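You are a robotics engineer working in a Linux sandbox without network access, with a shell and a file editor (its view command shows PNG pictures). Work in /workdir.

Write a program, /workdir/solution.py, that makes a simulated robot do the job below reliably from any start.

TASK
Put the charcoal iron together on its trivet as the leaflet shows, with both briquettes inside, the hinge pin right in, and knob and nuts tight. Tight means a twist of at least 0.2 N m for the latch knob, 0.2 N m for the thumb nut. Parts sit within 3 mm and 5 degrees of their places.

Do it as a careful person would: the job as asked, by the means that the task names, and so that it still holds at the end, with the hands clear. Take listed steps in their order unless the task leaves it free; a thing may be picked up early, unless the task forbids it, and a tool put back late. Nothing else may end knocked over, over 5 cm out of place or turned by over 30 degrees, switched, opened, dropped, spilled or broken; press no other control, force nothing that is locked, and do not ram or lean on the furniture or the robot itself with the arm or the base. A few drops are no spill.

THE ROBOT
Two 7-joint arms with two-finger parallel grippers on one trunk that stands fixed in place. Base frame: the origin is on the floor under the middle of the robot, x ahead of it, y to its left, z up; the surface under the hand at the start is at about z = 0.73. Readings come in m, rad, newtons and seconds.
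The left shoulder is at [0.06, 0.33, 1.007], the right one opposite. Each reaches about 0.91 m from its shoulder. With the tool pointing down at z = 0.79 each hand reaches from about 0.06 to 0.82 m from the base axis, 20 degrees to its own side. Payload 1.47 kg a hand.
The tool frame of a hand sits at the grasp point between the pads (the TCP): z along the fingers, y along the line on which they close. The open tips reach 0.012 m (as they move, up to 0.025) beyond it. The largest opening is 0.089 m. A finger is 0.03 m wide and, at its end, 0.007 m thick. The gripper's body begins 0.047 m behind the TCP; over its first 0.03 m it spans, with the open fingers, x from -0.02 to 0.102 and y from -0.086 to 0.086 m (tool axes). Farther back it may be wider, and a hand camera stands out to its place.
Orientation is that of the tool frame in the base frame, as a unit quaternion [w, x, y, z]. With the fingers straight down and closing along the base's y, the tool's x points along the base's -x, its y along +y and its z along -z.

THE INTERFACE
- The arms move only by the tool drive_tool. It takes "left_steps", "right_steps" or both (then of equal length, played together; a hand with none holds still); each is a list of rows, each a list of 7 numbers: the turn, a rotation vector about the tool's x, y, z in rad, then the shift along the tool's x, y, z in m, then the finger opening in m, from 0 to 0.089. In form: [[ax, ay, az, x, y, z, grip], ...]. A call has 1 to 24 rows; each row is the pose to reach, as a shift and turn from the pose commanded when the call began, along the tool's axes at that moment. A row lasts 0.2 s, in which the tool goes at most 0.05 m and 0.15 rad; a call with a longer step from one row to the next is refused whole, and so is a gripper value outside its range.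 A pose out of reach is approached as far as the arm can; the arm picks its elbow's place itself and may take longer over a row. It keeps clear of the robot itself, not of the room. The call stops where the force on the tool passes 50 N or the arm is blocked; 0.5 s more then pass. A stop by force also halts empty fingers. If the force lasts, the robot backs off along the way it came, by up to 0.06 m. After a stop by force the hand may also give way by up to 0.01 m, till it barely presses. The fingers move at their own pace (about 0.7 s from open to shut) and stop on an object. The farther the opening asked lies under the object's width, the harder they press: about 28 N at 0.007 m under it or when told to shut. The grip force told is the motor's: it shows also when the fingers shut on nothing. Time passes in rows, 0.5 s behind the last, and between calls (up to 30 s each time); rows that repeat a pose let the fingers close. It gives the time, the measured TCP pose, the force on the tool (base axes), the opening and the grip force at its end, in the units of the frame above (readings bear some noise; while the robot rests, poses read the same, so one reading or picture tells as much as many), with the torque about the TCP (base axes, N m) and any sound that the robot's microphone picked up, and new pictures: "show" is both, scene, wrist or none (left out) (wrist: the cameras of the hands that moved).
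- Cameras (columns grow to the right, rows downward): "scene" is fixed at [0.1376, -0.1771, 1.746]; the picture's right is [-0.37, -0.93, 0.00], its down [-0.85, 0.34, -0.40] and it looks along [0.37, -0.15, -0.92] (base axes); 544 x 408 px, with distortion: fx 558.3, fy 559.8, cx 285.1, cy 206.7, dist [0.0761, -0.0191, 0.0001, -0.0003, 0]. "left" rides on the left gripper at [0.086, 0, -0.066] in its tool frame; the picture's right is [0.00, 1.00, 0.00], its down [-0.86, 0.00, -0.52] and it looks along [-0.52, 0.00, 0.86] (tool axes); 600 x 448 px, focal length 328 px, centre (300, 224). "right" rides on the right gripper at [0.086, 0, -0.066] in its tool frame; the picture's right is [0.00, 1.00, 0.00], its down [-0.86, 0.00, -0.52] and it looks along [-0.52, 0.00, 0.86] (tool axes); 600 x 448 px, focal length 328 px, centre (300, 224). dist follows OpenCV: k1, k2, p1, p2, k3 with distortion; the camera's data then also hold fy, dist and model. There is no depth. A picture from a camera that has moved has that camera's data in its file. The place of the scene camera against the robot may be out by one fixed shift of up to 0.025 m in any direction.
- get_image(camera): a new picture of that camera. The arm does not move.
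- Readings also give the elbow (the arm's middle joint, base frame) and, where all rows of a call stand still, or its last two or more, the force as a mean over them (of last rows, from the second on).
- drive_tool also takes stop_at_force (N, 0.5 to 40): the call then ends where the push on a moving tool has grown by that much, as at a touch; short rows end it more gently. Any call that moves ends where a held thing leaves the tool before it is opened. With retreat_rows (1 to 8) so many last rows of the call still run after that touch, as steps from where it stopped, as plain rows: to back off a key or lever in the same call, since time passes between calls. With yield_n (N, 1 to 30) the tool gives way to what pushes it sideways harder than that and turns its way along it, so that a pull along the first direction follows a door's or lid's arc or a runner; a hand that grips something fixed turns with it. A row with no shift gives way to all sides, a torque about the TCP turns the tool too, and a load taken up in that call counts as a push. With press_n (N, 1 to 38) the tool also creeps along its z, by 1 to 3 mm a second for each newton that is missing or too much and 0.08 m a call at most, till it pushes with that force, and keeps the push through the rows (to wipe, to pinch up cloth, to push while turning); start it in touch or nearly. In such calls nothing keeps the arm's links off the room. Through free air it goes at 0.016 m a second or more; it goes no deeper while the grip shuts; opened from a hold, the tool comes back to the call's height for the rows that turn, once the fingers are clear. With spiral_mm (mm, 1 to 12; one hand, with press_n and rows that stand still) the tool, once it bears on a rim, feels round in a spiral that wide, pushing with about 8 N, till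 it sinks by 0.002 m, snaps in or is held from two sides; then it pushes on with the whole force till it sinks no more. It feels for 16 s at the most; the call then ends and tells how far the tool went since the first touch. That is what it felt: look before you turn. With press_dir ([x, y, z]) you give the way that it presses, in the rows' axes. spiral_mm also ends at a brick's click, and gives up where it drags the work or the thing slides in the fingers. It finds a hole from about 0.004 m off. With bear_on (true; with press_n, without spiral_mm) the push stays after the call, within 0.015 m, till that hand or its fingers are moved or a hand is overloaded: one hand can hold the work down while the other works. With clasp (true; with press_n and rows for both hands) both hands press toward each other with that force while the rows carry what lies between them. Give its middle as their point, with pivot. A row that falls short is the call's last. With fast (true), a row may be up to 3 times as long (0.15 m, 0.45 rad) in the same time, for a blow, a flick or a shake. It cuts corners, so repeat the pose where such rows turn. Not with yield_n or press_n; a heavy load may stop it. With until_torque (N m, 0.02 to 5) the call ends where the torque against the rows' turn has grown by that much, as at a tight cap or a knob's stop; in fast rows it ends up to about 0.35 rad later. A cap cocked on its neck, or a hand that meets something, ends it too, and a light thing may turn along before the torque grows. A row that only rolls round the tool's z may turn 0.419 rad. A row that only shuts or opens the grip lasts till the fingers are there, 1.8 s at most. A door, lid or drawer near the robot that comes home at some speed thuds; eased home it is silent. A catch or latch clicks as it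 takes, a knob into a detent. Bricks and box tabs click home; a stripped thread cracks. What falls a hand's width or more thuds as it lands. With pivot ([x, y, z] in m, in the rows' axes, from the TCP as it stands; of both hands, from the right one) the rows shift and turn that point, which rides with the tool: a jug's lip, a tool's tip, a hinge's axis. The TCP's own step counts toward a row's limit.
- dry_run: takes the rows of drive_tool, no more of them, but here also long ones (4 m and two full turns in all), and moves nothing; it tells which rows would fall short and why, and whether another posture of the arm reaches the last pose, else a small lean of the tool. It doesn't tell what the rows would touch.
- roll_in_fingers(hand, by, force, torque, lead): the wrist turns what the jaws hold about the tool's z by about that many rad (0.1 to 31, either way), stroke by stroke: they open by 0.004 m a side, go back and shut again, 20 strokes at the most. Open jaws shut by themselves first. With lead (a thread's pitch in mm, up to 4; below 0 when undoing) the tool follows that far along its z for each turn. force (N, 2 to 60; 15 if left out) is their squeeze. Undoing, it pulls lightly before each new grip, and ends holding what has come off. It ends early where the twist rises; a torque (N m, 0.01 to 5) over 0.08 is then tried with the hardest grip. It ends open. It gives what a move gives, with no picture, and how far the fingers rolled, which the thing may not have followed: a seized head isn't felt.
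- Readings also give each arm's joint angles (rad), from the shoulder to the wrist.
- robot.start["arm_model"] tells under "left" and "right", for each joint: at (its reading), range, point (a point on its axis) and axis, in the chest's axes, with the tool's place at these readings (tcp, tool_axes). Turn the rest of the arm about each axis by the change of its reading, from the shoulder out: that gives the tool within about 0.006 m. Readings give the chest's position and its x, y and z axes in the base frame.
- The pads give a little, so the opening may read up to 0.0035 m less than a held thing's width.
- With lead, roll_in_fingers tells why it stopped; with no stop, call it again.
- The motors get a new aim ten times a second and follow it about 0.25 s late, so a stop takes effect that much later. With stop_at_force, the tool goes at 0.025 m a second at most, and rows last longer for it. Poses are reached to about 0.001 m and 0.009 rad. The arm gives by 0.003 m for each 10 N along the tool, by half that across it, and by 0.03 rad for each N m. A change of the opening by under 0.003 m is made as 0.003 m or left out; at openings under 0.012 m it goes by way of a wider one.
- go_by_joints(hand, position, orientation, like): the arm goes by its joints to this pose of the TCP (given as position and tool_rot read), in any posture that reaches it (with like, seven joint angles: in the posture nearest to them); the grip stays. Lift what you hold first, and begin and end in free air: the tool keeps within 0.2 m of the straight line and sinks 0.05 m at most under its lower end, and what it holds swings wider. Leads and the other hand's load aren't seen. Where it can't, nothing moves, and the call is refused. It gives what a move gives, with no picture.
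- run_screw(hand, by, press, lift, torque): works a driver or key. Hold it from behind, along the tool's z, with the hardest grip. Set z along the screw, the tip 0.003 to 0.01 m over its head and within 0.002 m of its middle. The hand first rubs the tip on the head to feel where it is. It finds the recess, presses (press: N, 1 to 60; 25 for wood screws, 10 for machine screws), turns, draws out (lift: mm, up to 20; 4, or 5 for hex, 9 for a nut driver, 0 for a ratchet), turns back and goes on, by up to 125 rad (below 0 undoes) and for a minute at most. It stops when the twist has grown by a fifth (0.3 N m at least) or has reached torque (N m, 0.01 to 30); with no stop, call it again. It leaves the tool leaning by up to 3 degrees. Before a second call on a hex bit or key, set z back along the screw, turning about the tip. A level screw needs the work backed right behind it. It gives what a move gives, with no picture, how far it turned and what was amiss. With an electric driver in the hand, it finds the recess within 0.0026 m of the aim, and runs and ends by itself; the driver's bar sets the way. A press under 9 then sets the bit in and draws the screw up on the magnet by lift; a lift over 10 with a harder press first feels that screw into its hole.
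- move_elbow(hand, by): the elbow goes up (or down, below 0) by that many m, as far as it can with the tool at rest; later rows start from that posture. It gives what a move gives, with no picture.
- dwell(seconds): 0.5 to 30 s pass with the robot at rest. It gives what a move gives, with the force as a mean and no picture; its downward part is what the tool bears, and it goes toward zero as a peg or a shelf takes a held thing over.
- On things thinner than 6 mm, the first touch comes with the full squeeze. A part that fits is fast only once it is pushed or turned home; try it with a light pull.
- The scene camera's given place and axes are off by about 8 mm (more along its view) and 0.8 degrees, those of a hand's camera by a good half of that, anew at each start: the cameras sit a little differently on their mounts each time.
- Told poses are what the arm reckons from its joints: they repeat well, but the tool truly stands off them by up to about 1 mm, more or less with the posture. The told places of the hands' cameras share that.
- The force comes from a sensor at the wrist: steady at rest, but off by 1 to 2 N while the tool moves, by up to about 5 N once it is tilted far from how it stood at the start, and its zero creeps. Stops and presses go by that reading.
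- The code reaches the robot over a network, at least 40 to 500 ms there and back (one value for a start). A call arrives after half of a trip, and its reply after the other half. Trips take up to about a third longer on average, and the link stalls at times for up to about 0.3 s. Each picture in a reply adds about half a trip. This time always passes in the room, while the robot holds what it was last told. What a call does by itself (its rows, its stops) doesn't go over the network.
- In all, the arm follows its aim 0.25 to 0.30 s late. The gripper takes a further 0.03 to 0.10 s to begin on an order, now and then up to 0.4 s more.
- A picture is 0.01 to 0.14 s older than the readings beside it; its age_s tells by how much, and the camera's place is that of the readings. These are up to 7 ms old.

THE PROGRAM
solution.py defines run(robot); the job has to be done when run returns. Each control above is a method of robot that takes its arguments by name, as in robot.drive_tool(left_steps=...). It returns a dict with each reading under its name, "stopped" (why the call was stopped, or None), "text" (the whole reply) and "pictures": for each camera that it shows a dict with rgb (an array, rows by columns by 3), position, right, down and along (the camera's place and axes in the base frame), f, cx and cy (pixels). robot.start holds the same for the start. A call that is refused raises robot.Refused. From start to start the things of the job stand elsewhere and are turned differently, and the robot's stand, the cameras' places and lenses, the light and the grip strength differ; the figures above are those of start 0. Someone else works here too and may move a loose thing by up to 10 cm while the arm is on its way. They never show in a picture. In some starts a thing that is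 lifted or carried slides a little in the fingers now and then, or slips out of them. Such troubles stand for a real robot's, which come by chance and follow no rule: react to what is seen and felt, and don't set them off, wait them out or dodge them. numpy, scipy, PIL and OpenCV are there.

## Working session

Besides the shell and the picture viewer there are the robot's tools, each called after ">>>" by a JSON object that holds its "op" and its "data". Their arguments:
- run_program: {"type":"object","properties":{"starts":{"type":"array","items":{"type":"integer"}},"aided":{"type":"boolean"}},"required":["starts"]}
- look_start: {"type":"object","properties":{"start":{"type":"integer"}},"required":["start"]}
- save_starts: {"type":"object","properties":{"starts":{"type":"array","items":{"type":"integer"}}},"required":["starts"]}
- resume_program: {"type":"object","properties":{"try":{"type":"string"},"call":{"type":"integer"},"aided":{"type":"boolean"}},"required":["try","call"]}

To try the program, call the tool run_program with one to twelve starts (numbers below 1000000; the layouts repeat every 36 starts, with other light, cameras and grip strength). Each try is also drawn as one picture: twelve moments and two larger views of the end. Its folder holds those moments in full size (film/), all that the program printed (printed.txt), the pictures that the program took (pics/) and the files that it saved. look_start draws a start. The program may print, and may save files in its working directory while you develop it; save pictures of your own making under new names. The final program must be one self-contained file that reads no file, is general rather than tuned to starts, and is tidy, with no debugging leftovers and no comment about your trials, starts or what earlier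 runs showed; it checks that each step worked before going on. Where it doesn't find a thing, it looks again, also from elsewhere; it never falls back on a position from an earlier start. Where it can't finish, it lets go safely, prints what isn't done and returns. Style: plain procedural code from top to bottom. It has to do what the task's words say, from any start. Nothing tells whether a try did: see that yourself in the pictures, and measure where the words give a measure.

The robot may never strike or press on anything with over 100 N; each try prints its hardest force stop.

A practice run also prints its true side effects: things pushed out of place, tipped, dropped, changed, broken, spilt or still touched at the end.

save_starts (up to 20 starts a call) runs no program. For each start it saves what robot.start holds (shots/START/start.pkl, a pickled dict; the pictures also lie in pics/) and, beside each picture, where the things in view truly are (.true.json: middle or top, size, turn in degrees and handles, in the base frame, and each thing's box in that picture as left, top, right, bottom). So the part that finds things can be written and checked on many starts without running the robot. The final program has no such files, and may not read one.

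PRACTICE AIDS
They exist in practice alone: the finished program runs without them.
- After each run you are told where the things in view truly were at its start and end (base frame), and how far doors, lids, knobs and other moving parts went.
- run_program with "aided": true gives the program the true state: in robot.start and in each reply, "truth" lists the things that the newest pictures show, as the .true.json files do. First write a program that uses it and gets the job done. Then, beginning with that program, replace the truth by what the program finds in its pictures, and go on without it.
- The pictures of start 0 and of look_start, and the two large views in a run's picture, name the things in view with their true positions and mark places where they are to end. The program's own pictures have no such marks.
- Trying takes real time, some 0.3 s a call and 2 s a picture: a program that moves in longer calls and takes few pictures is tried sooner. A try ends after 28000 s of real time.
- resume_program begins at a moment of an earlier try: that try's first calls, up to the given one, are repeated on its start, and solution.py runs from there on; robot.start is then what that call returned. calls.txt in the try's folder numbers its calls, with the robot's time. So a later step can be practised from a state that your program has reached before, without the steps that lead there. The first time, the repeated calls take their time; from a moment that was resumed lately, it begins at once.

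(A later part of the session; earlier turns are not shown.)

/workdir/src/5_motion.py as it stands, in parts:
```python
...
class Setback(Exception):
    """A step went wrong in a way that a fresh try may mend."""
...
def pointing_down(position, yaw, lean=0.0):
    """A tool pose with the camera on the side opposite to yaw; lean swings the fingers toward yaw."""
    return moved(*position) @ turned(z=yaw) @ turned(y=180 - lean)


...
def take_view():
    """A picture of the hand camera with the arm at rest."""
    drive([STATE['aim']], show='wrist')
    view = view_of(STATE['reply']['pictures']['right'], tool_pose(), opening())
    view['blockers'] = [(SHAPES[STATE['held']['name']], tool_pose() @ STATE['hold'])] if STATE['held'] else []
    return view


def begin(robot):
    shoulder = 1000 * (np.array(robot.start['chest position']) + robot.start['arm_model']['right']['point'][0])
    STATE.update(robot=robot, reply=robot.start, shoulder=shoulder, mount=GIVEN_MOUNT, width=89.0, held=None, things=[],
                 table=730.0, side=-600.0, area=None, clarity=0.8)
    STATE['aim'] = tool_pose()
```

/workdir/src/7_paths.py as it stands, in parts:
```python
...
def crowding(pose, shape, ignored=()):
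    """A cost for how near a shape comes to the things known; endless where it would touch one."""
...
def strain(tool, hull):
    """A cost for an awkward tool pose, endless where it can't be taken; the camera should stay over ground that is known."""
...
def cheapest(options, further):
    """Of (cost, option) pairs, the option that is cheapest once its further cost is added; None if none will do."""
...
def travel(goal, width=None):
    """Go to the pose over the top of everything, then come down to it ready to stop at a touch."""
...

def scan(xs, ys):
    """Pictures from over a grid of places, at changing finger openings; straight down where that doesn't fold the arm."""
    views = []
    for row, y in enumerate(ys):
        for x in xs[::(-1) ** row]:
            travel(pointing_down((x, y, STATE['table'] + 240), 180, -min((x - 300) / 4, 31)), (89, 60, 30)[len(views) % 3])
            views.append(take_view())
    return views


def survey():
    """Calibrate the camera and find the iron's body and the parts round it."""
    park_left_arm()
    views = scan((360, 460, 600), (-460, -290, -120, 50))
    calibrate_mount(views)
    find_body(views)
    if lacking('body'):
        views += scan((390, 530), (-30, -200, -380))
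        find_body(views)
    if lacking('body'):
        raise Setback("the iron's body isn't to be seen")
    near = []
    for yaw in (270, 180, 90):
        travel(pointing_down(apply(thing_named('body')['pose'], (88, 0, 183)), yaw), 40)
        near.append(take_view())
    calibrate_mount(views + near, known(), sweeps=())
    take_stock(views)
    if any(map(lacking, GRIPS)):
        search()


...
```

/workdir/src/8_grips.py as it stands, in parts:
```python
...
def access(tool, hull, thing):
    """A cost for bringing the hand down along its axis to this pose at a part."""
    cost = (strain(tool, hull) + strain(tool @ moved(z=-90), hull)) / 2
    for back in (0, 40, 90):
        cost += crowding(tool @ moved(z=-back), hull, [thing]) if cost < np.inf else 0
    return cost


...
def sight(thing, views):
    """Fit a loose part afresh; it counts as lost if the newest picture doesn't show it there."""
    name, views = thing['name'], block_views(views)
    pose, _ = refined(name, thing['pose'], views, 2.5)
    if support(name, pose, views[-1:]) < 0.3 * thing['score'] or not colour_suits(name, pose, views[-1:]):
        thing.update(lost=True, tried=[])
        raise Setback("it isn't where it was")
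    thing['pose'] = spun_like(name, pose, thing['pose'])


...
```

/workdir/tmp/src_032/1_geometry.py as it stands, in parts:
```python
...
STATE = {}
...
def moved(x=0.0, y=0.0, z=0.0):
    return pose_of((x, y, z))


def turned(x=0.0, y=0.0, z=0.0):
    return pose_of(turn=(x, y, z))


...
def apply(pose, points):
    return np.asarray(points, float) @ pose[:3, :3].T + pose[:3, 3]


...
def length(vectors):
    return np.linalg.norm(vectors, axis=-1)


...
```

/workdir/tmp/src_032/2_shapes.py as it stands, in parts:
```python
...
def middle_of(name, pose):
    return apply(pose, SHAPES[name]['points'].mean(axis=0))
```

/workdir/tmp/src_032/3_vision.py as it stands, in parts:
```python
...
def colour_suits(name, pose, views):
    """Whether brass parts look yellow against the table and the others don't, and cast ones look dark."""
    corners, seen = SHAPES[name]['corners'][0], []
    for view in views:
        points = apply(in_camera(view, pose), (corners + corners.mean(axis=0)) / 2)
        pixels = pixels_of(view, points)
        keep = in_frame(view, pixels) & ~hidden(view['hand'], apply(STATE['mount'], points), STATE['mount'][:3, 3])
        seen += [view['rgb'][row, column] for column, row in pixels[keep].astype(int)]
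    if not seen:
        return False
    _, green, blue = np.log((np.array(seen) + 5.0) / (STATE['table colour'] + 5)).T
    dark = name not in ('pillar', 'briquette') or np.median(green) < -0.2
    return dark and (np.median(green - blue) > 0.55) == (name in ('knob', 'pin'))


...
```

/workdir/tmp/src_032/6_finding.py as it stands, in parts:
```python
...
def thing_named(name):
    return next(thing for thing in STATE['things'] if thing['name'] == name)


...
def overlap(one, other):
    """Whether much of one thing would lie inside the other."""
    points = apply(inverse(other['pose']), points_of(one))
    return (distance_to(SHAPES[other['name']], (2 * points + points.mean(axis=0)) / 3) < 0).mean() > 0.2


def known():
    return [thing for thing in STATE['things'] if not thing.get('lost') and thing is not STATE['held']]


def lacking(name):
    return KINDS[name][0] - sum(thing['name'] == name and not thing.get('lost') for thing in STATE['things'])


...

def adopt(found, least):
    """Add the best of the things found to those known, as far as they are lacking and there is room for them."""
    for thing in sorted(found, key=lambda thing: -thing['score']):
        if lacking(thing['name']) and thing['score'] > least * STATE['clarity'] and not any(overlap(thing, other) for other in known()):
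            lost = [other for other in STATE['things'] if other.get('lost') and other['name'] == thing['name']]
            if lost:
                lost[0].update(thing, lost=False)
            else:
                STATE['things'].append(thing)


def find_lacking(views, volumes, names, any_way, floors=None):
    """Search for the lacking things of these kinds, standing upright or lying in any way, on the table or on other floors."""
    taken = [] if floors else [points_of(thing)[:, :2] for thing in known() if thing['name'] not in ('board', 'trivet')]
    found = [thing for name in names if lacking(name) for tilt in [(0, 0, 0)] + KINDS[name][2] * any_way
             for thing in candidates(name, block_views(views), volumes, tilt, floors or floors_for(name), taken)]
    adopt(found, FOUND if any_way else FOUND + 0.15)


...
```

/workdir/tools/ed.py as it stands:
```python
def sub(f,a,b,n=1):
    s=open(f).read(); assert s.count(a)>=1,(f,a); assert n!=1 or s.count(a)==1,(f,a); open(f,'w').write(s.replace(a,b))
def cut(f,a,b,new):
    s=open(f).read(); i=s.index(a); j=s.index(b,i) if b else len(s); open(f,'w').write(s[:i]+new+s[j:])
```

```bash
cd /workdir && cat src/9_job.py; cat dev/log.py
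```

```text
# ------------------------------------------------------------------ putting parts in their places

SNUG, TIGHT, FIRM, PITCH = 0.2, 0.23, 0.3, 1.0


def seat_of(step):
    return thing_named(step['base'])['pose'] @ step['seat']


def yaw_for(step):
    return heading(thing_named(step['base'])['pose'][:3, 0]) + step['yaw']


def tool_at(step, rise=0.0):
    """The tool pose at which the held part stands that far over its place."""
    wanted = pointing_down((0, 0, 0), yaw_for(step)) @ STATE['hold']
    return moved(z=rise) @ spun_like(step['name'], seat_of(step), wanted) @ inverse(STATE['hold'])


def sight_iron(name, views):
    """Fit the body or the lid afresh, with whatever else stands in the pictures' way."""
    thing = thing_named(name)
    others = [(SHAPES[other['name']], other['pose']) for other in known() if other.get('placed') and other is not thing]
    views = [dict(view, blockers=view['blockers'] + others) for view in views]
    near, far = (fit(name, thing['pose'], views, (doubt, doubt, 0.4, 0.01, 0.01, 0.5 * doubt)) for doubt in (1.5, 6))
    pose = far if support(name, far, views) > 1.2 * support(name, near, views) + 0.05 else near
    score = support(name, pose, views)
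    if score > 0.15 * STATE['clarity']:
        change = pose @ inverse(thing['pose'])
        for other in known():
            if other.get('placed') or other['name'] in ('body', 'trivet'):
                other['pose'] = change @ other['pose']
    return score


def hover(step, start):
    """Bring the held part to where its way in starts, measuring the iron and the hold on the way.

    A heavy part goes straight there at first, rather than hang half over the rim.
    """
    sides = () if 'weight' in GRIPS[step['name']] and not STATE['setbacks'] else (55, -55)
    for _ in range(3):
        views = []
        for pose in sorted((aloft(aloft(start()) @ moved(y=side)) for side in sides), key=lambda pose: length((pose - STATE['aim'])[:2, 3])):
            travel(pose)
            views.append(take_view())
        if views:
            measure_hold(views)
            sight_iron(step['base'], views)
        travel(moved(z=10) @ start())
        views.append(take_view())
        sight_iron(step['base'], views)
        change = measure_hold(views[-1:])
        if not ready_to_place(step['name'], STATE['hold']):
            raise Setback('it has slid in the fingers')
        if change < 2:
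            return


def work_in(start, goal, limit, row, pitch, tries, slack=0.8):
    """Feel the held part along a line, trying a spiral of offsets wherever it catches; returns how far short it stays."""
    way, whole = unit(goal[:3, 3] - start[:3, 3]), length(goal[:3, 3] - start[:3, 3])
    across = unit(np.cross(way, (0.3, 0.5, 0.8)))
    centre, best, count = np.zeros(3), 0.0, 0
    while count < tries:
        offset = centre + pitch * np.sqrt(count) * (np.cos(2.4 * count) * across + np.sin(2.4 * count) * np.cross(way, across))
        move(moved(*offset + max(best - 2.5, 0) * way) @ start)
        stopped = move(moved(*offset) @ goal, step=row, stop_at_force=limit)
        gone = (tool_pose()[:3, 3] - start[:3, 3]) @ way
        if not stopped or gone > whole - slack:
            return 0.0
        if gone > best + 2:
            centre, count = offset, 0
        best, count = max(best, gone), count + 1
        shift((max(best - 2.5, 0) - gone) * way, rest=0)
    return whole - best


def find_hole(step, depth):
    """Get the held part over the end of its stud or rod and that far down it."""
    hover(step, lambda: tool_at(step, step['entry']))
    if work_in(tool_at(step, step['entry'] + 3), tool_at(step, step['entry'] - depth), 1.2, 0.4, 0.5, 22):
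        raise Setback("its hole wasn't found")


def lower(step, limit, row, tries):
    """Let the held part down from where it is; returns how far over its place it stays."""
    goal = moved(z=tool_at(step, -5)[2, 3] - STATE['aim'][2, 3]) @ STATE['aim']
    work_in(STATE['aim'], goal, limit, row, 0.3, tries, slack=6.8)
    feel(moved(z=goal[2, 3] - STATE['aim'][2, 3]) @ STATE['aim'], min(limit, 3), 0.8)
    return tool_pose()[2, 3] - tool_at(step)[2, 3]


def lay_inside(step):
    hover(step, lambda: tool_at(step, step['entry']))
    move(tool_at(step, step['entry']))
    if abs(lower(step, 3, 2, 9)) > 4:
        raise Setback("it doesn't come down on its place")
    let_go(step['release'], 10)


def close_lid(step):
    find_hole(step, 5)
    if abs(lower(step, 2.5, 0.8, 9)) > 2.5:
        raise Setback("it doesn't come down on its place")
    let_go(step['release'], 10)


def slip_on(step):
    """Slide a part down its rod; if it binds on the way, let it go and press it down with the finger tips."""
    find_hole(step, 5)
    part, high = STATE['held'], lower(step, 7, 2.5, 4)
    let_go(step['release'], 10)
    if high > 2:
        top = apply(seat_of(step), (0, 0, SHAPES[step['name']]['points'][:, 2].max()))
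        touch = pointing_down(top + finger_reach(13) * UP, yaw_of(STATE['aim']))
        shift((touch[2, 3] + high + 8 - STATE['aim'][2, 3]) * UP, step=15)
        STATE['width'] = 13
        move(moved(z=high + 8) @ touch, rest=2)
        for _ in range(3):
            high = feel(moved(z=-4) @ touch, 8, 2) - 4
            shift(15 * UP)
            if high < 2:
                break
        part['pose'] = moved(z=high) @ seat_of(step)
    if abs(high) > 3.5:
        raise Setback("it doesn't come down on its place")


def push_pin(step):
    """Start the pin through the lugs, then push it home by its head with the edge of one finger."""
    def drawn_back(distance):
        return moved(*-distance * along) @ tool_at(step)

    along, width = seat_of(step)[:3, 0], GRIPS['pin']['width'] + 6
    hover(step, lambda: drawn_back(54))
    front = 16 - STATE['hold'][0, 3]
    if work_in(drawn_back(52), drawn_back(27 + front), 2.5, 0.8, 0.6, 14) > 8:
        move(drawn_back(56), step=3)
        raise Setback("it doesn't go into the lugs")
    pin, seat = STATE['held'], seat_of(step)
    pin['pose'], STATE['held'] = tool_pose() @ STATE['hold'], None
    set_grip(width)
    home = seat @ pointing_down((-18 - 15.7, width / 2 + 4.6, finger_reach(width) - 5), 180)
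    behind = moved(*((pin['pose'] - seat)[:3, 3] @ along - 5) * along) @ home
    shift((behind - STATE['aim'])[:3, 3] @ along * along, step=8)
    move(behind)
    for limit in (2.5, 4.0, 8.0, 8.0, 12.0):
        feel(moved(*6 * along) @ home, limit, 0.7)
        out = (home - tool_pose())[:3, 3] @ along
        if out < 1 and limit > 3 or out < 2 and limit > 4:
            break
    shift(-8 * along)
    pin['pose'] = moved(*-out * along) @ seat
    if not -4.5 < out < 2.5:
        raise Impasse("the pin doesn't go home")


def tight(twists):
    """Whether the twists read show that it is firm, or else tight and turned on till the fingers slip."""
    return max(twists, default=0) > (TIGHT if len(twists) > 20 else FIRM)


def turn_home(step, rest_twist, twists):
    """Turn the gripped knob or nut to the end of a stroke; once it is snug, go by small steps and note the twist at each."""
    def left():
        return wrap(yaw_of(STATE['aim']) - yaw_for(step)) + step['stroke']

    poses = rolls(STATE['aim'], left())
    if drive(poses + poses[-1:], anchored=True, until_torque=SNUG):
        while left() > -10 and not tight(twists):
            drive([STATE['aim'] @ turned(z=3)] * 3, anchored=True)
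            twists.append(twist() - rest_twist)


def screw_on(step):
    """Start a knob or nut on its thread, then run it down and tighten it in strokes."""
    find_hole(step, 4.2)
    rest_twist, twists = twist(), []
    feel(moved(z=-6) @ STATE['aim'], 3, 0.4)
    axis, rise = (tool_pose() @ STATE['hold'])[:2, 3], tool_pose()[2, 3] - tool_at(step)[2, 3]
    STATE['held']['pose'], STATE['held'] = seat_of(step), None
    shift(-0.8 * UP, anchored=True)
    for turns in np.arange(0, 10, step['stroke'] / 360):
        before = tool_pose()
        turn_home(step, rest_twist, twists)
        if tight(twists):
            let_go(step['release'], 10)
            STATE['short'] = rise - turns * PITCH
            if rise - turns * PITCH > 3:
                raise Impasse(f"the {step['name']} binds before it is down")
            return
        swing = turned(z=yaw_of(tool_pose()) - yaw_of(before))[:2, :2]
        axis += 0.3 * (np.linalg.solve(np.eye(2) - swing, tool_pose()[:2, 3] - swing @ before[:2, 3]) - axis)
        grip = pointing_down((*axis, seat_of(step)[2, 3] + 3 + finger_reach(opening())), yaw_of(STATE['aim']) + step['stroke'])
        poses = [STATE['aim']] + rolls(STATE['aim'], -step['stroke']) + [grip]
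        drive(poses, [step['release']] * len(poses))
        rest_twist = twist()
        drive([STATE['aim'], moved(z=-0.6) @ STATE['aim']], [0, 0], anchored=True)
        if opening() < 0.8 * GRIPS[step['name']]['width']:
            break
    let_go(step['release'], 10)
    raise Setback("it doesn't come tight")


STEPS = [
    dict(name='grate', way=lay_inside, base='body', seat=moved(80.4, 0, 12), yaw=180, entry=64, release=16),
    *[dict(name='briquette', way=lay_inside, base='body', seat=moved(x, 0, 23), yaw=210, entry=52, release=39) for x in (32, 114)],
    dict(name='lid', way=close_lid, base='body', seat=moved(0, 0, 66), yaw=0, entry=16, release=28),
    dict(name='pin', way=push_pin, base='body', seat=moved(HINGE_X, -22.5, HINGE_Z) @ turned(z=90), yaw=270),
    dict(name='knob', way=screw_on, base='body', seat=moved(STUD_X, 0, 77), yaw=210, entry=11.5, release=36, stroke=60),
    *[dict(name='pillar', way=slip_on, base='lid', seat=moved(x, 0, LID_TOP), yaw=270, entry=94.5, release=30) for x in ROD_XS],
    dict(name='handle', way=slip_on, base='lid', seat=moved(75, 0, 67), yaw=180, entry=38.5, release=40),
    *[dict(name='nut', way=screw_on, base='lid', seat=moved(x, 0, 93), yaw=330, entry=12.5, release=38, stroke=120) for x in ROD_XS],
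]


def carry_out(step):
    for setbacks in range(8):
        STATE['setbacks'] = setbacks
        try:
            fetch(step['name'])
            part = STATE['held']
            step['way'](step)
            part.update(placed=True, pose=spun_like(step['name'], seat_of(step), part['pose']))
            return True
        except Setback as setback:
            print(f"{step['name']}: {setback}")
    return False


def withdraw():
    """Put down what the hand still holds and lift the hand clear."""
    try:
        if STATE['held']:
            set_down()
        travel(aloft(moved(z=max(STATE['table'] + 280 - STATE['aim'][2, 3], 0)) @ STATE['aim']))
    except Setback as setback:
        print(f'withdrawing the hand: {setback}')


def run(robot):
    begin(robot)
    left = list(STEPS)
    try:
        survey()
        while left and carry_out(left[0]):
            left.pop(0)
    except (Setback, Impasse) as trouble:
        print(trouble)
    withdraw()
    print('not done: ' + ', '.join(step['name'] for step in left) if left else 'done')


# ---- dev hook
import pickle, sys, time, traceback, copy, os
np.set_printoptions(suppress=True, linewidth=200, precision=1)
_TR, _MV, _V, _N = open('trace.txt', 'w'), open('moves.txt', 'w'), [], [0]
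_NAMES = {'charcoal iron body': 'body', 'iron lid': 'lid', 'fire grate': 'grate', 'charcoal briquette': 'briquette', 'wooden handle': 'handle', 'hinge pin': 'pin', 'latch knob': 'knob', 'thumb nut': 'nut', 'handle pillar': 'pillar'}
_MID = dict(body=(87.5, 0, 44.5), lid=(87.5, 0, 53), grate=(0, 0, 24), briquette=(0, 0, 18), handle=(0, 0, 13), pin=(14.5, 0, 0), knob=(0, 0, 15.5), nut=(0, 0, 7), pillar=(0, 0, 28))
_T = {}
def log(*a):
    print('%4d %5.0f' % (_N[0], STATE['reply']['time']), *a, file=_TR, flush=True)
def _ps(P):
    return '%s y%.1f t%.1f' % (P[:3, 3], heading(P[:3, 0]), tilt_of(P))
def _ts(P):
    return '%s y%.1f t%.1f' % (P[:3, 3], yaw_of(P) % 360, 180 - tilt_of(P))
def _err(name, pose):
    c = apply(pose, _MID.get(name, (0, 0, 0)))
    ts = [t for t in _T.get('now') or [] if _NAMES.get(t['name']) == name]
    if not ts: return ''
    t = min(ts, key=lambda t: length(1000 * np.array(t['centre']) - c))
    return 'err %s dy%.1f truetilt %s' % (c - 1000 * np.array(t['centre']), wrap(heading(pose[:3, 0]) - t['yaw'] - dict(pin=90, knob=30).get(name, 0), KINDS[name][1]), t['tilt'])
_call = call
def call(name, **a):
    _N[0] += 1
    r = _call(name, **a)
    if r.get('truth'): _T['now'] = r['truth']
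    f, st = sys._getframe(1), []
    while f and f.f_code.co_name != 'run':
        if f.f_code.co_name not in ('w', 'drive', 'carry_out'): st.append(f.f_code.co_name)
        f = f.f_back
    extra = [l for l in r['text'].split('\n') if not l.startswith(('time', 'left', 'right', 'chest', 'pictures', 'truth'))]
    print(_N[0], '%.1f' % r['time'], '/'.join(st[::-1]), len(a.get('right_steps', ())), _ts(tool_pose()), 'F', force(), 'T', r['right_ft_torque'], 'w%.1f' % opening(), r['right_gripper_force'], 'el%.0f/%.0f' % (elbow_swing(), 1000 * r['right_elbow'][1] - max(STATE['side'], -999)), 'j' + ','.join('%.0f' % v for v in np.degrees(r['right_joint angles'])), '|'.join(extra)[:200], file=_MV, flush=True)
    if name == 'go_by_joints': log('RESTORED', np.degrees(r['right_joint angles']))
    if 'leant' in r['text']: log('LEANT', '|'.join(extra)[:100])
    if name == 'move_elbow': log('ELBOW now %.0f' % elbow_swing())
    if r['stopped'] and 'stop_at_force' not in a and 'until_torque' not in a: log('STOPPED', r['stopped'], '/'.join(st[::-1]))
    if 'right' in (r.get('pictures') or {}):
        p = r['pictures']['right']
        _V.append(dict(call=_N[0], stack=st[::-1], tool=tool_pose(), width=opening(), hold=STATE.get('hold'), held=STATE['held'] and STATE['held']['name'], mount=STATE['mount'], truth=r.get('truth'),
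                       pic={k: v for k, v in p.items() if k != 'rgb'}, things=copy.deepcopy(STATE['things'])))
    return r
_track = track
def track(aim, anchored):
    e = inverse(aim) @ tool_pose()
    if not STATE['reply']['stopped'] and (length(e[:3, 3]) > 4 or length(turn_of(e)) > 2.5): log('ASTRAY', e[:3, 3], turn_of(e), np.degrees(STATE['reply']['right_joint angles']))
    _track(aim, anchored)
def _wrap(name, before=None, after=None):
    if name not in globals(): return
    f = globals()[name]
    def w(*a, **k):
        b = before and before(*a, **k)
        if b: log(name, b)
        try: r = f(*a, **k)
        except Setback as e:
            if not getattr(e, 'told', 0): log(name, 'SETBACK', e); e.told = 1
            raise
        s = after and after(r, *a, **k)
        if s: log(name, '->', s)
        return r
    globals()[name] = w
def _snap(step):
    pickle.dump(_V, open('views.pkl', 'wb'))
    k = next(i for i, s in enumerate(STEPS) if s is step)
    pickle.dump(dict(state={a: b for a, b in STATE.items() if a not in ('robot', 'reply')}, call=_N[0], step=k), open('state%d.pkl' % k, 'wb'))
    return '==== %d %s' % (k, step['name'])
def _lean(h): return '%s lean %.1f side %.1f' % (h[:3, 3], -np.degrees(np.arctan2(h[0, 2], -h[2, 2])), np.degrees(h[1, 2]))
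_wrap('carry_out', _snap)
_wrap('take_stock', None, lambda r, v: 'table %.1f side %.0f clar %.2f mount %s %s\n' % (STATE['table'], STATE['side'], STATE['clarity'], (inverse(GIVEN_MOUNT) @ STATE['mount'])[:3, 3], turn_of(inverse(GIVEN_MOUNT) @ STATE['mount'])) + '\n'.join('      %s %s %.2f' % (t['name'], _ps(t['pose']), t.get('score', 0)) for t in STATE['things']))
_wrap('plan_grip', None, lambda r, t, tr: '%s tool %s w%d hold %s' % (t['name'], _ts(r['tool']), r['wide'], _lean(r['hold'])) if r else 'NONE')
_wrap('plan_shove', None, lambda r, t, tr: '%s tool %s by %s' % (t['name'], _ts(r['tool']), r['shove']) if r else 'NONE')
_wrap('sight', None, lambda r, t, v: '%s s%.2f %s' % (_ps(t['pose']), support(t['name'], t['pose'], block_views(v[-1:])), _err(t['name'], t['pose'])))
_wrap('pick_up', None, lambda r, t, p: 'w%.1f hold %s' % (opening(), _lean(STATE['hold'])))
_wrap('measure_hold', None, lambda r, v: '%s s%.2f %s' % (_lean(STATE['hold']), support(STATE['held']['name'], STATE['hold'], [dict(u, tool=np.eye(4), blockers=()) for u in v]), _err(STATE['held']['name'], tool_pose() @ STATE['hold'])))
_wrap('sight_iron', None, lambda r, n, v: '%s %s s%.2f %s' % (n, _ps(thing_named(n)['pose']), r, _err(n, thing_named(n)['pose'])))
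def _w0(*a, **k): _T['w0'] = _N[0], a[0][:3, 3]
_wrap('work_in', _w0, lambda r, *a, **k: 'short %.1f calls %d moved %s' % (r, _N[0] - _T['w0'][0], tool_pose()[:3, 3] - _T['w0'][1]))
_wrap('lower', None, lambda r, *a, **k: '%.1f' % r)
_wrap('feel', None, lambda r, *a, **k: r and '%.1f F %s' % (r, force()))
_wrap('let_go', lambda *a, **k: 'F %s T %s' % (force(), twist()))
def _s0(): _T['was'] = [t for t in STATE['things'] if t.get('lost')]; return 'for ' + ' '.join(n for n in GRIPS if lacking(n))
_wrap('search', _s0, lambda r: ' '.join('%s %s s%.2f %s' % (t['name'], _ps(t['pose']), t['score'], _err(t['name'], t['pose'])) for t in _T['was'] if not t['lost']) + ' lacking: ' + ' '.join(n for n in GRIPS if lacking(n)))
_wrap('set_down', lambda *a: 'start')
_wrap('confirm', None, lambda r, s, p: '%.1f' % r)
_wrap('turn_home', None, lambda r, s, t0, ts: ts and 'yaw %.0f rest %.2f: %s' % (yaw_of(tool_pose()) % 360, t0, ' '.join('%.2f' % t for t in ts)))
_wrap('screw_on', None, lambda r, s: 'strokes done, short %.1f' % STATE['short'])
_wrap('withdraw', None, lambda r: STATE['robot'].start.get('truth') and take_view() and 'FINAL ' + ' '.join(_err(t['name'], t['pose']).replace('err', t['name']) for t in STATE['things'] if t.get('placed')))
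import fcntl
cv2.setNumThreads(1)
def _locked(name):
    f = globals()[name]
    def w(*a, **k):
        if _T.get('lock'): return f(*a, **k)
        _T['lock'] = True
        with open('/tmp/heavy%d.lock' % (os.getpid() % 3), 'w') as h:
            fcntl.flock(h, fcntl.LOCK_EX)
            try: return f(*a, **k)
            finally: _T['lock'] = False
    globals()[name] = w
for _n in ('find_body', 'take_stock', 'find_anywhere'): _locked(_n)
_run = run
def run(robot):
    try:
        if 'RESUME' in globals():
            d = pickle.load(open(RESUME, 'rb'))
            STATE.update(d['state'], robot=robot, reply=robot.start); _N[0] = d['call']
            STATE['aim'] = tool_pose()
            globals()['begin'] = globals()['survey'] = lambda *a: None
            _all = list(STEPS)
            _co = globals()['carry_out']
            globals()['carry_out'] = lambda s: True if [i for i, t in enumerate(STEPS) if t is s][0] < d['step'] or [i for i, t in enumerate(STEPS) if t is s][0] >= globals().get('UPTO', 99) else _co(s)
        _run(robot)
    except Exception:
        log(traceback.format_exc()); print(traceback.format_exc()[-600:])
    pickle.dump(_V, open('views.pkl', 'wb'))
    log('END cpu %.0f' % time.process_time())
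```

```bash
cd /workdir && cp -r src tmp/src_035 && cat dev/awk.py dev/drop.py dev/x1.py tools/env.py tools/ed.py tools/st.sh; ls tools dev; ls runs | tail -20
```

```text
import random
_R = random.Random(os.getpid() + int(time.time()))
_pg, _F = plan_grip, dict(n=0)
def plan_grip(thing, tried):
    return None if _F['n'] else _pg(thing, tried)
_pc = push_clear
def push_clear(thing, plan):
    _F['n'] = 0
    _pc(thing, plan); log('PUSHED', thing['name'], _ps(thing['pose']))
def _turn_over(t):
    """grip with the camera low, turn by 88 deg, let go"""
    name = t['name']; hull = hand_hull(GRIPS[name]['width'], GRIPS[name]['wide'])
    opts = [(c + abs(-tool[2, 0] - 0.4) * 60, dict(tool=tool, wide=GRIPS[name]['wide'], hold=h)) for c, tool, h in grip_options(t, []) if 0.2 < -tool[2, 0] < 0.5]
    best = cheapest(opts, lambda p: access(p['tool'], hull, t) + strain(moved(z=15) @ p['tool'] @ turned(y=85), hull))
    if not best: log('no turn'); return
    rel = inverse(t['pose']) @ best['tool']
    globals()['plan_grip'], keep = (lambda th, tr: dict(best, tool=th['pose'] @ rel)), plan_grip
    try: plan = approach(t)
    finally: globals()['plan_grip'] = keep
    pick_up(t, plan)
    at = moved(*apply(STATE['hold'], GRIPS[name]['at']))
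    goal = plan['tool'] @ at @ turned(y=85) @ inverse(at)
    low = min(apply(goal, hull['points'])[:, 2].min() - 2, apply(goal @ STATE['hold'], SHAPES[name]['points'])[:, 2].min())
    goal = moved(z=STATE['table'] + 1 - low) @ goal
    travel(moved(z=12) @ goal); feel(goal, 2, 1); let_go(GRIPS[name]['wide'], 45)
    t['lost'] = True; search()
def _awk(step):
    if step is not STEPS[0]: return True
    for name, turns, shove in _R.sample([('nut', 2, 0), ('nut', 1, 1), ('pillar', 1, 1), ('pin', 0, 1), ('knob', 1, 0), ('briquette', 1, 1)], 6):
        log('==== awk', name, turns, shove)
        try:
            t = _R.choice(loose(name))
            STATE['things'] = [t] + [u for u in STATE['things'] if u is not t]
            if turns:
                fetch(name); set_down()
            for _ in range(turns): _turn_over(t)
        except Setback as e: log('prep fail', e)
        _F['n'] = shove
        for _ in range(3):
            try:
                fetch(name); take_view(); log('GOT', name, _err(name, tool_pose() @ STATE['hold'])); set_down(); break
            except Setback as e: log('fail', e); _F['n'] = 0
    return True
carry_out = _awk

import random
_R = random.Random(os.getpid() + int(time.time()))
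_drive, _pick = drive, pick_up
_D = dict(at=None, done=set())
def pick_up(thing, plan):
    _pick(thing, plan)
    _D['at'] = None
    if id(thing) not in _D['done'] and _R.random() < globals().get('DROP', {}).get(thing['name'], 0.4):
        _D['at'] = STATE['reply']['time'] + _R.uniform(1.0, 6.0)
    _D['done'].add(id(thing))
def drive(poses, widths=None, anchored=False, **options):
    if STATE['held'] and _D['at'] is not None and not options and len(poses) > 2:
        k = max(int((_D['at'] - STATE['reply']['time']) / 0.2), 0)
        if k < len(poses):
            _D['at'] = None
            w = opening() + 5
            poses = poses[:k + 3]
            _drive(poses, [0] * k + [w] * (len(poses) - k))
            log('DROP', STATE['held']['name'], _ps(tool_pose() @ STATE['hold']))
            _drive([STATE['aim']] * 3, [0] * 3)
            log('DROP FAILED'); raise Setback('drop failed')
    return _drive(poses, widths, anchored, **options)

np.set_printoptions(suppress=True, linewidth=200, precision=1)
def run(robot):
    begin(robot)
    def show(tag): print(tag, np.degrees(STATE['reply']['right_joint angles']), tool_pose()[:3, 3], '%.1f %.1f' % (yaw_of(tool_pose()), 180 - tilt_of(tool_pose())), 1000 * np.array(STATE['reply']['right_elbow']))
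    show('start')
    r = robot.dry_run(right_steps=[row_of(inverse(STATE['aim']) @ pointing_down((560, -360, 790), 204), 20)])
    print(r['text'][:600])
    r = robot.dry_run(right_steps=[row_of(inverse(STATE['aim']) @ pointing_down((612, -360, 900), 180), 20)])
    print(r['text'][:600])
import sys, pickle, time; sys.path.insert(0, '/workdir/tools')
from data import *
import glob
for f in sorted(glob.glob('/workdir/src/*.py')): exec(compile(open(f).read(), f, 'exec'))
np.set_printoptions(suppress=True, linewidth=170, precision=2)
NOMINAL = GIVEN_MOUNT; STATE['mount'] = NOMINAL.copy()
NAMES = {'charcoal iron body': 'body', 'iron lid': 'lid', 'fire grate': 'grate', 'charcoal briquette': 'briquette', 'wooden handle': 'handle', 'hinge pin': 'pin', 'latch knob': 'knob', 'thumb nut': 'nut', 'handle pillar': 'pillar'}
MID = dict(body=(87.5, 0, 44.5), lid=(87.5, 0, 53), grate=(0, 0, 24), briquette=(0, 0, 18), handle=(0, 0, 13), pin=(14.5, 0, 0), knob=(0, 0, 15.5), nut=(0, 0, 7), pillar=(0, 0, 28))
def true_pose(t):
    n = NAMES[t['name']]
    return moved(*(np.array(t['centre']) * 1000)) @ turned(z=t['yaw'] + dict(pin=90, knob=30).get(n, 0)) @ moved(*(-np.array(MID[n])))
def mkview(e, camrot=True):
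    tp, tR = e['pose']; T = np.eye(4); T[:3, :3] = tR; T[:3, 3] = np.array(tp) * 1000
    p = e['pic']
    if camrot: T[:3, :3] = np.array([p['right'], p['down'], p['along']]).T @ NOMINAL[:3, :3].T
    T = pose_of(T[:3, 3], turn_of(T))
    v = view_of(p, T, e['w'] * 1000); v['tag'] = e.get('tag'); v['blockers'] = []; return v
def overlay(view, items, scale=3, crop=True, gamma=0.7, pad=15):
    im = cv2.resize((255 * (view['rgb'] / 255.) ** gamma).astype(np.uint8), None, fx=scale, fy=scale, interpolation=cv2.INTER_CUBIC); allp = []
    for shape, cam in items:
        f, px, n = sighted(shape, view, cam); allp.append(px)
        for p in px: cv2.circle(im, tuple(np.rint(((p + 0.5) * scale - 0.5) * 4).astype(int)), 3, (0, 255, 0), -1, cv2.LINE_AA, 2)
    allp = np.vstack(allp)
    if crop and len(allp):
        a, b = np.maximum(allp.min(0) - pad, 0).astype(int) * scale, (allp.max(0) + pad).astype(int) * scale
        im = im[a[1]:b[1], a[0]:b[0]]
    return im
def incam(view, pose): return inverse(view['tool'] @ STATE['mount']) @ pose
import os, json
def run_views(folder):
    """views of a logged run, by call number"""
    V = pickle.load(open(f'/workdir/runs/{folder}/views.pkl', 'rb'))
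    fs = sorted(glob.glob(f'/workdir/runs/{folder}/pics/*_right.png'), key=lambda f: int(os.path.basename(f).split('_')[0]))[1:]
    for k, v in enumerate(V):
        own = f'/workdir/runs/{folder}/v{v["call"]}.png'
        v['file'] = own if os.path.exists(own) else fs[k] if k < len(fs) else None
    return {v['call']: v for v in V}
def as_view(v):
    STATE['mount'] = v['mount']; STATE['things'] = v['things']; STATE['held'] = None
    w = view_of(dict(v['pic'], rgb=cv2.imread(v['file'])[:, :, ::-1].copy()), v['tool'], v['width'])
    w['blockers'] = [(SHAPES[v['held']], v['tool'] @ v['hold'])] if v['held'] else []
    return w
def truth_of(v, name):
    return [true_pose(t) for t in v['truth'] if NAMES.get(t['name']) == name]
def sub(f,a,b,n=1):
    s=open(f).read(); assert s.count(a)>=1,(f,a); assert n!=1 or s.count(a)==1,(f,a); open(f,'w').write(s.replace(a,b))
def cut(f,a,b,new):
    s=open(f).read(); i=s.index(a); j=s.index(b,i) if b else len(s); open(f,'w').write(s[:i]+new+s[j:])
export OMP_NUM_THREADS=1 OPENBLAS_NUM_THREADS=1; (python3 tools/stock.py 0 1 2 3 4 5 > tmp/o1 2>&1 & python3 tools/stock.py 6 7 8 9 10 11 > tmp/o2 2>&1; wait); cat tmp/o1 tmp/o2
dev:
a1.py
a10.py
a2.py
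a3.py
a4.py
a5.py
a6.py
a7.py
a8.py
a9.py
ah.py
awk.py
base.py
c1.py
dbg.py
drop.py
e1.py
e2.py
e3.py
e4.py
e5.py
kin.py
log.py
motion.py
odd.py
shapes0.py
undo.py
w1.py
w2.py
w3.py
x1.py

tools:
build.py
bundle.py
calib.py
data.py
ed.py
env.py
mont.py
nogrip.py
plans.py
rv.py
shapefit.py
st.sh
stock.py
stockerr.py
truths.py
029_start6
029_start8
030_start1
031_start1
031_start11
031_start3
031_start5
031_start6
031_start7
032_start1
032_start11
032_start3
032_start4
032_start6
032_start8
033_start10
033_start2
033_start5
033_start9
034_start2
```

```bash
cd /workdir && python3 - <<'E'
import sys; sys.path.insert(0,'tools')
from ed import *
sub('src/3_vision.py', """    dark = name not in ('pillar', 'briquette') or np.median(green) < -0.2
    return dark and (np.median(green - blue) > 0.55) == (name in ('knob', 'pin'))
""", """    dark, yellow = np.median(green) < -0.2, np.median(green - blue)
    return yellow > 0.3 if name in ('knob', 'pin') else yellow < 0.55 and (dark or name not in ('pillar', 'briquette'))
""")
E
time sh tools/st.sh; cat tools/stock.py
```

```text
0 14 tab 729.0 side -360 24s bod 0.94 gra 0.89 han 0.74 lid 0.62 nut 0.98 nut 0.94 pil 0.84 bri 0.80 pil 0.79 bri 0.79 kno 0.74 pin 0.53
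1 14 tab 729.4 side -360 17s bod 1.02 gra 0.98 han 0.87 lid 0.61 nut 0.96 nut 0.95 pil 0.95 kno 0.90 pil 0.88 bri 0.85 bri 0.78 pin 0.70
2 14 tab 728.6 side -360 16s bod 1.00 gra 0.96 han 0.90 lid 0.62 pil 1.01 nut 0.92 nut 0.92 pil 0.89 bri 0.88 bri 0.81 kno 0.78 pin 0.71
3 14 tab 728.5 side -361 16s bod 1.17 gra 1.15 han 0.89 lid 0.73 nut 1.10 nut 1.04 pil 1.03 pil 1.00 bri 0.95 bri 0.94 kno 0.93 pin 0.70
4 14 tab 728.7 side -361 17s bod 1.07 gra 1.10 han 0.97 lid 0.73 nut 1.10 pil 1.06 nut 1.03 pil 1.02 bri 0.98 bri 0.95 pin 0.76 kno 0.69/t8(9)
5 14 tab 729.1 side -361 14s bod 1.11 han 0.98 gra 0.98 lid 0.73 pil 1.18 pil 1.12 nut 1.05 nut 1.03 bri 0.93 pin 0.92 bri 0.91 kno 0.91
6 14 tab 729.0 side -360 21s bod 1.12 gra 1.06 han 0.93 lid 0.79 pil 1.08 pil 1.01 bri 0.88 nut 0.88 bri 0.87 kno 0.84 pin 0.68 nut 0.96/t53(49)
7 14 tab 729.5 side -360 15s bod 1.05 gra 1.07 han 0.89 lid 0.68 pil 1.05 pil 1.03 bri 0.97 bri 0.90 kno 0.88 pin 0.80 nut 0.77 nut 0.75
8 14 tab 728.5 side -360 16s bod 1.05 gra 0.99 han 0.90 lid 0.65 nut 1.16/t15(14) nut 1.13 pil 1.05 pil 0.97 bri 0.86 bri 0.84 kno 0.83 pin 0.67
9 14 tab 728.5 side -362 16s bod 0.89 gra 0.98 han 0.84 lid 0.66 nut 0.93 nut 0.89 pil 0.87 bri 0.82 bri 0.81 pil 0.79 pin 0.62 kno 0.62
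10 14 tab 728.5 side -362 16s bod 0.95 gra 1.00 han 0.82 lid 0.71 nut 1.43 bri 0.91 pil 0.88 bri 0.87 pil 0.79 nut 0.76 pin 0.70 kno 0.66
11 14 tab 728.9 side -361 14s bod 0.69 gra 0.73 han 0.54 lid 0.53 pil 0.91 pil 0.81 nut 0.76!3/t11(0) nut 0.74 bri 0.71 kno 0.69 bri 0.64 pin 0.55
exec(open('/workdir/tools/env.py').read())
for s in map(int,sys.argv[1:]):
    L=load(s); T=truths(L); STATE.update(mount=GIVEN_MOUNT,things=[],held=None,table=730.0,clarity=0.8); V=[mkview(e,0) for e in L[:12]]
    t0=time.process_time(); calibrate_mount(V); find_body(V); calibrate_mount(V+[mkview(e,0) for e in L[12:15]],known(),()); take_stock(V); out=[]
    for t in STATE['things']:
        n=t['name']
        if n not in MID: continue
        tr=[u for k,ts in T.items() if NAMES.get(k)==n for u in ts]
        u=min(tr,key=lambda u:length(np.array(u['centre'])*1000-apply(t['pose'],MID[n]))); d=length(np.array(u['centre'])*1000-apply(t['pose'],MID[n]))
        out.append(f"{n[:3]} {t['score']:.2f}"+(f"!{d:.0f}" if d>2.5 else '')+(f"/t{tilt_of(t['pose']):.0f}({u['tilt']})" if tilt_of(t['pose'])>0.5 or (u['tilt'] and n!='pin') else ''))
    print(s,len(STATE['things']),f"tab {STATE['table']:.1f} side {STATE['side']-T['charcoal iron body'][0]['centre'][1]*1000:.0f} {time.process_time()-t0:.0f}s",' '.join(out),flush=True)
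    pickle.dump({k:STATE[k] for k in ('things','table','side','area','mount','table colour','clarity')},open(f'/workdir/tmp/stock{s}.pkl','wb'))
real	1m48.743s
user	3m25.730s
sys	0m4.041s
```

```bash
cd /workdir && grep -h "search ->" runs/03[0-3]_start*/trace.txt | cut -c1-200 | head -90
```

```text
  59   174 search -> grate [634.7 -19.1 729. ] y-90.5 t0.0 s1.00 err [-0.3  0.9 -1. ] dy-0.5 truetilt 0 lacking: 
 163   444 search -> lid [ 626.8 -168.5  734.3] y-102.9 t7.9 s0.64 err [ 0.4  0.6 -1. ] dy0.1 truetilt 8 lacking: 
 427  1051 search -> pillar [ 366.  -203.4  729.1] y-1.1 t0.0 s0.88 err [ 0.   0.6 -0.9] dy-0.1 truetilt 0 lacking: 
 110   254 search -> briquette [ 494.6 -130.7  728.9] y54.9 t0.0 s0.64 err [ 1.6  0.3 -1.1] dy-0.1 truetilt 0 lacking: 
 214   547 search ->  lacking: lid
 317   918 search ->  lacking: lid
 379  1141 search ->  lacking: lid
 455  1423 search ->  lacking: lid
 519  1650 search ->  lacking: lid
  58   137 search -> grate [ 464.8 -107.2  748.5] y-3.7 t34.3 s0.49 err [ -2.4 -19.7  19.3] dy0.3 truetilt 136 lacking: 
 125   374 search ->  lacking: grate
 189   596 search ->  lacking: grate
 251   812 search ->  lacking: grate
 313  1028 search ->  lacking: grate
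 375  1243 search ->  lacking: grate
 437  1458 search ->  lacking: grate
 196   448 search -> knob [ 407.8 -391.9  728.9] y37.5 t0.0 s0.90 err [ 0.8  0.1 -0.6] dy0.5 truetilt 0 lacking: 
 108   276 search -> briquette [ 507.8 -180.8  729.6] y-115.9 t0.0 s0.77 err [ 0.8  1.2 -0.4] dy0.1 truetilt 0 lacking: 
 192   475 search -> pin [ 377.3 -402.   737.1] y122.1 t0.0 s0.85 err [ 0.6  0.3 -0.9] dy0.1 truetilt 90 lacking: 
 252   632 search -> knob [ 511.8 -453.   729.6] y150.6 t0.0 s0.91 err [0.8 0.  0.1] dy-0.4 truetilt 0 lacking: 
 437  1020 search -> pillar [ 539.  -394.1  823.5] y-4.2 t0.3 s0.89 err [ 1.2 -0.2 -0.5] dy-0.2 truetilt 0 lacking: 
 490  1156 search -> pillar [ 609.6 -472.6  729.4] y-2.0 t0.0 s0.92 err [ 0.6  0.4 -0.6] dy0.0 truetilt 0 lacking: 
 425   930 search -> pillar [ 510.7 -280.   822.8] y-2.1 t0.1 s0.58 err [ 0.8  0.  -1.2] dy-0.1 truetilt 0 lacking: 
 128   232 search -> briquette [342.1 102.3 729.1] y3.4 t0.0 s0.92 err [ 0.1  0.3 -0.9] dy0.4 truetilt 0 lacking: 
 436   763 search -> pillar [ 672.8 -141.9  728.7] y-3.1 t0.0 s1.07 err [ 0.8  0.1 -1.3] dy-0.1 truetilt 0 lacking: 
 494   880 search -> pillar [ 436.3 -347.9  736.3] y-101.3 t83.1 s0.64 err [-0.1 -0.2  1.7] dy-0.3 truetilt 90 lacking: 
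  66   127 search -> grate [594.2 -41.1 728.5] y165.9 t0.0 s1.09 err [ 1.2 -0.1 -1.5] dy-0.1 truetilt 0 lacking: 
  91   189 search -> knob [ 356.8 -120.   741. ] y61.8 t90.0 s0.44 err [-0.8  0.4 -2. ] dy-29.2 truetilt 90 lacking: 
 303   616 search -> briquette [ 254.5 -130.6  728.9] y-75.3 t0.0 s0.89 err [-53.5 -37.6  -0.1] dy-15.3 truetilt 90 lacking: 
 378   792 search -> pin [ 417.1 -617.2  744.4] y10.9 t0.0 s0.80 err [ 0.4  0.5 -1.6] dy-0.1 truetilt 90 lacking: 
 494  1035 search ->  lacking: pillar
 556  1184 search -> pillar [ 343.2 -101.2  737.3] y167.3 t89.3 s0.46 err [-0.1 -0.  -0.3] dy0.3 truetilt 90 lacking: 
  74   160 search -> pin [ 523.1 -519.5  744.2] y0.2 t0.0 s0.69 err [-0.4  0.5 -1.8] dy0.2 truetilt 90 lacking: 
  69   126 search -> nut [ 623.3 -487.9  737. ] y5.7 t0.0 s1.14 err [ 0.3  0.1 -1. ] dy-0.3 truetilt 0 lacking: 
  99   201 search -> nut [ 623.2 -488.   736.8] y5.8 t0.0 s1.11 err [ 0.2  0.  -1.2] dy-0.2 truetilt 0 lacking: 
 158   342 search -> pin [ 614.5 -515.9  744.8] y-6.5 t0.0 s0.83 err [-0.1  0.4 -1.2] dy-0.5 truetilt 90 lacking: 
 256   513 search -> knob [588.5 -30.4 749.9] y135.2 t124.4 s0.64 err [-0.9  0.2 -0.8] dy9.2 truetilt 123 lacking: 
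 350   714 search -> knob [588.9  49.4 748.8] y98.4 t123.6 s0.58 err [ 0.   0.8 -1.8] dy14.4 truetilt 123 lacking: pin
 504  1042 search ->  lacking: pin knob
 691  1419 search -> pillar [ 510.4 -135.4  737.1] y-33.0 t71.1 s0.65 err [-0.4  0.2 -1.8] dy0.0 truetilt 109 knob [507.8 -16.4 748.3] y107.0 t122.7 s0.47 err [-0.4  0.  -1. ] dy-18.0 truetilt 121 lac
 790  1654 search -> pillar [ 451.3 -195.1  737.2] y157.7 t90.4 s0.65 err [ 0.2  0.3 -1. ] dy-0.3 truetilt 90 lacking: pin
 855  1798 search -> nut [ 668.7 -164.7  761.5] y-179.8 t55.3 s0.53 err [166.  170.3  22.5] dy0.2 truetilt 90 pin [541.6 -88.3 737. ] y19.5 t0.0 s0.44 err [-0.7 -0.4 -1. ] dy0.5 truetilt 90 lacking: 
 917  1974 search -> nut [ 622.8 -487.7  737.3] y-5.6 t0.0 s0.49 err [-0.2  0.3 -0.7] dy0.4 truetilt 0 lacking: nut
 944  2041 search -> nut [ 497.3 -339.3  739.6] y-30.1 t10.3 s0.44 err [ 1.4 -4.9  3.5] dy-0.1 truetilt 90 lacking: 
  97   194 search -> pin [ 517.9 -568.9  744. ] y7.2 t0.0 s0.63 err [ 0.2 -1.1 -2. ] dy0.2 truetilt 90 lacking: 
 280   571 search -> pillar [ 394.9 -272.8  737. ] y-106.6 t90.1 s0.61 err [-0.1  0.  -1.1] dy0.4 truetilt 90 lacking: pin
 355   768 search -> pillar [ 410.7 -218.9  737. ] y-106.4 t89.5 s0.59 err [-0.2  0.2 -0.8] dy-0.4 truetilt 90 pin [ 370.7 -187.4  736.4] y30.7 t0.0 s0.66 err [ 0.2 -0.  -1.6] dy0.7 truetilt 90 lackin
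 448   940 search -> briquette [ 353.8 -246.5  728.7] y16.4 t0.0 s0.79 err [-0.2 -0.5 -1.3] dy0.4 truetilt 180 lacking: 
 588  1224 search -> nut [ 381.8 -306.2  728.5] y-25.3 t0.0 s1.20 err [-0.2 -0.2 -1.5] dy-0.3 truetilt 0 lacking: 
 713  1490 search -> nut [ 374.  -312.7  728.2] y-14.5 t0.0 s1.18 err [ 0.  -0.7 -1.8] dy0.5 truetilt 0 lacking: pin
```

```bash
cd /workdir && python3 - <<'E'
import sys; sys.path.insert(0,'tools')
from ed import *
cut('src/6_finding.py', "def adopt(found, least):", "def find_lacking", '''def doubt(thing, reason):
    """Count a part as lost, and trust finds at its place less from now on."""
    thing.update(lost=True, tried=[])
    STATE['doubted'].append((thing['name'], middle_of(thing['name'], thing['pose'])))
    raise Setback(reason)


def credit(thing):
    middle = middle_of(thing['name'], thing['pose'])
    return thing['score'] * 0.8 ** sum(name == thing['name'] and length(spot - middle) < 6 for name, spot in STATE['doubted'])


def adopt(found, least):
    """Add the best of the things found to those known, as far as they are lacking and there is room for them."""
    for thing in sorted(found, key=credit, reverse=True):
        if lacking(thing['name']) and credit(thing) > least * STATE['clarity'] and not any(overlap(thing, other) for other in known()):
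            lost = [other for other in STATE['things'] if other.get('lost') and other['name'] == thing['name']]
            if lost:
                lost[0].update(thing, lost=False)
            else:
                STATE['things'].append(thing)


''')
sub('src/5_motion.py', "held=None, things=[],\n", "held=None, things=[], doubted=[],\n")
sub('src/8_grips.py', """        thing.update(lost=True, tried=[])
        raise Setback("it isn't where it was")
""", """        doubt(thing, "it isn't where it was")
""")
sub('src/8_grips.py', """            thing.update(lost=True, tried=[])
            raise Setback('there is no way to get at it')
""", """            doubt(thing, 'there is no way to get at it')
""")
sub('src/7_paths.py', '''def scan(xs, ys):''', '''def look_from(pose, width):
    """A picture from the pose, or from as near to it as the hand gets."""
    try:
        travel(pose, width)
    except Setback as setback:
        print(f'looking round: {setback}')
    return take_view()


def scan(xs, ys):''')
sub('src/7_paths.py', """            travel(pointing_down((x, y, STATE['table'] + 240), 180, -min((x - 300) / 4, 31)), (89, 60, 30)[len(views) % 3])
            views.append(take_view())
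""", """            pose = pointing_down((x, y, STATE['table'] + 240), 180, -min((x - 300) / 4, 31))
            views.append(look_from(pose, (89, 60, 30)[len(views) % 3]))
""")
sub('src/7_paths.py', """    near = []
    for yaw in (270, 180, 90):
        travel(pointing_down(apply(thing_named('body')['pose'], (88, 0, 183)), yaw), 40)
        near.append(take_view())
""", """    near = [look_from(pointing_down(apply(thing_named('body')['pose'], (88, 0, 183)), yaw), 40) for yaw in (270, 180, 90)]
""")
import re
for f in ('src/6_finding.py','src/9_job.py'):
    s=open(f).read()
    print(f, re.findall(r'.*doubt.*', s))
E
```

```text
src/6_finding.py ['def refined(name, pose, views, doubt=1.5):', '    pose = fit(name, pose, views, (doubt, doubt, 2, sway, sway, 1.5 * doubt + sway))', 'def doubt(thing, reason):', "    STATE['doubted'].append((thing['name'], middle_of(thing['name'], thing['pose'])))", "    return thing['score'] * 0.8 ** sum(name == thing['name'] and length(spot - middle) < 6 for name, spot in STATE['doubted'])"]
src/9_job.py ["    near, far = (fit(name, thing['pose'], views, (doubt, doubt, 0.4, 0.01, 0.01, 0.5 * doubt)) for doubt in (1.5, 6))"]
```

```bash
cd /workdir && python3 - <<'E'
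import sys; sys.path.insert(0,'tools')
from ed import *
sub('src/6_finding.py', 'def doubt(thing, reason):\n    """Count a part as lost, and trust finds at its place less from now on."""', 'def count_as_lost(thing, reason):\n    """Give the part up for now, and trust finds at its place less from now on."""')
sub('src/8_grips.py', 'doubt(thing, ', 'count_as_lost(thing, ', 2)
sub('tools/stock.py', "things=[],held", "things=[],doubted=[],held")
sub('dev/awk.py', "    best = cheapest(opts, lambda p: access(p['tool'], hull, t) + strain(moved(z=15) @ p['tool'] @ turned(y=85), hull))",
"    best = cheapest(opts, lambda p: access(p['tool'], hull, t) + strain(moved(z=15) @ p['tool'] @ turned(y=85), hull) + crowding(p['tool'] @ turned(y=85), hull, [t]) + crowding(p['tool'] @ turned(y=85) @ moved(z=-45), hull, [t]))")
E
python3 tools/build.py log
```

```text
(no output)
```

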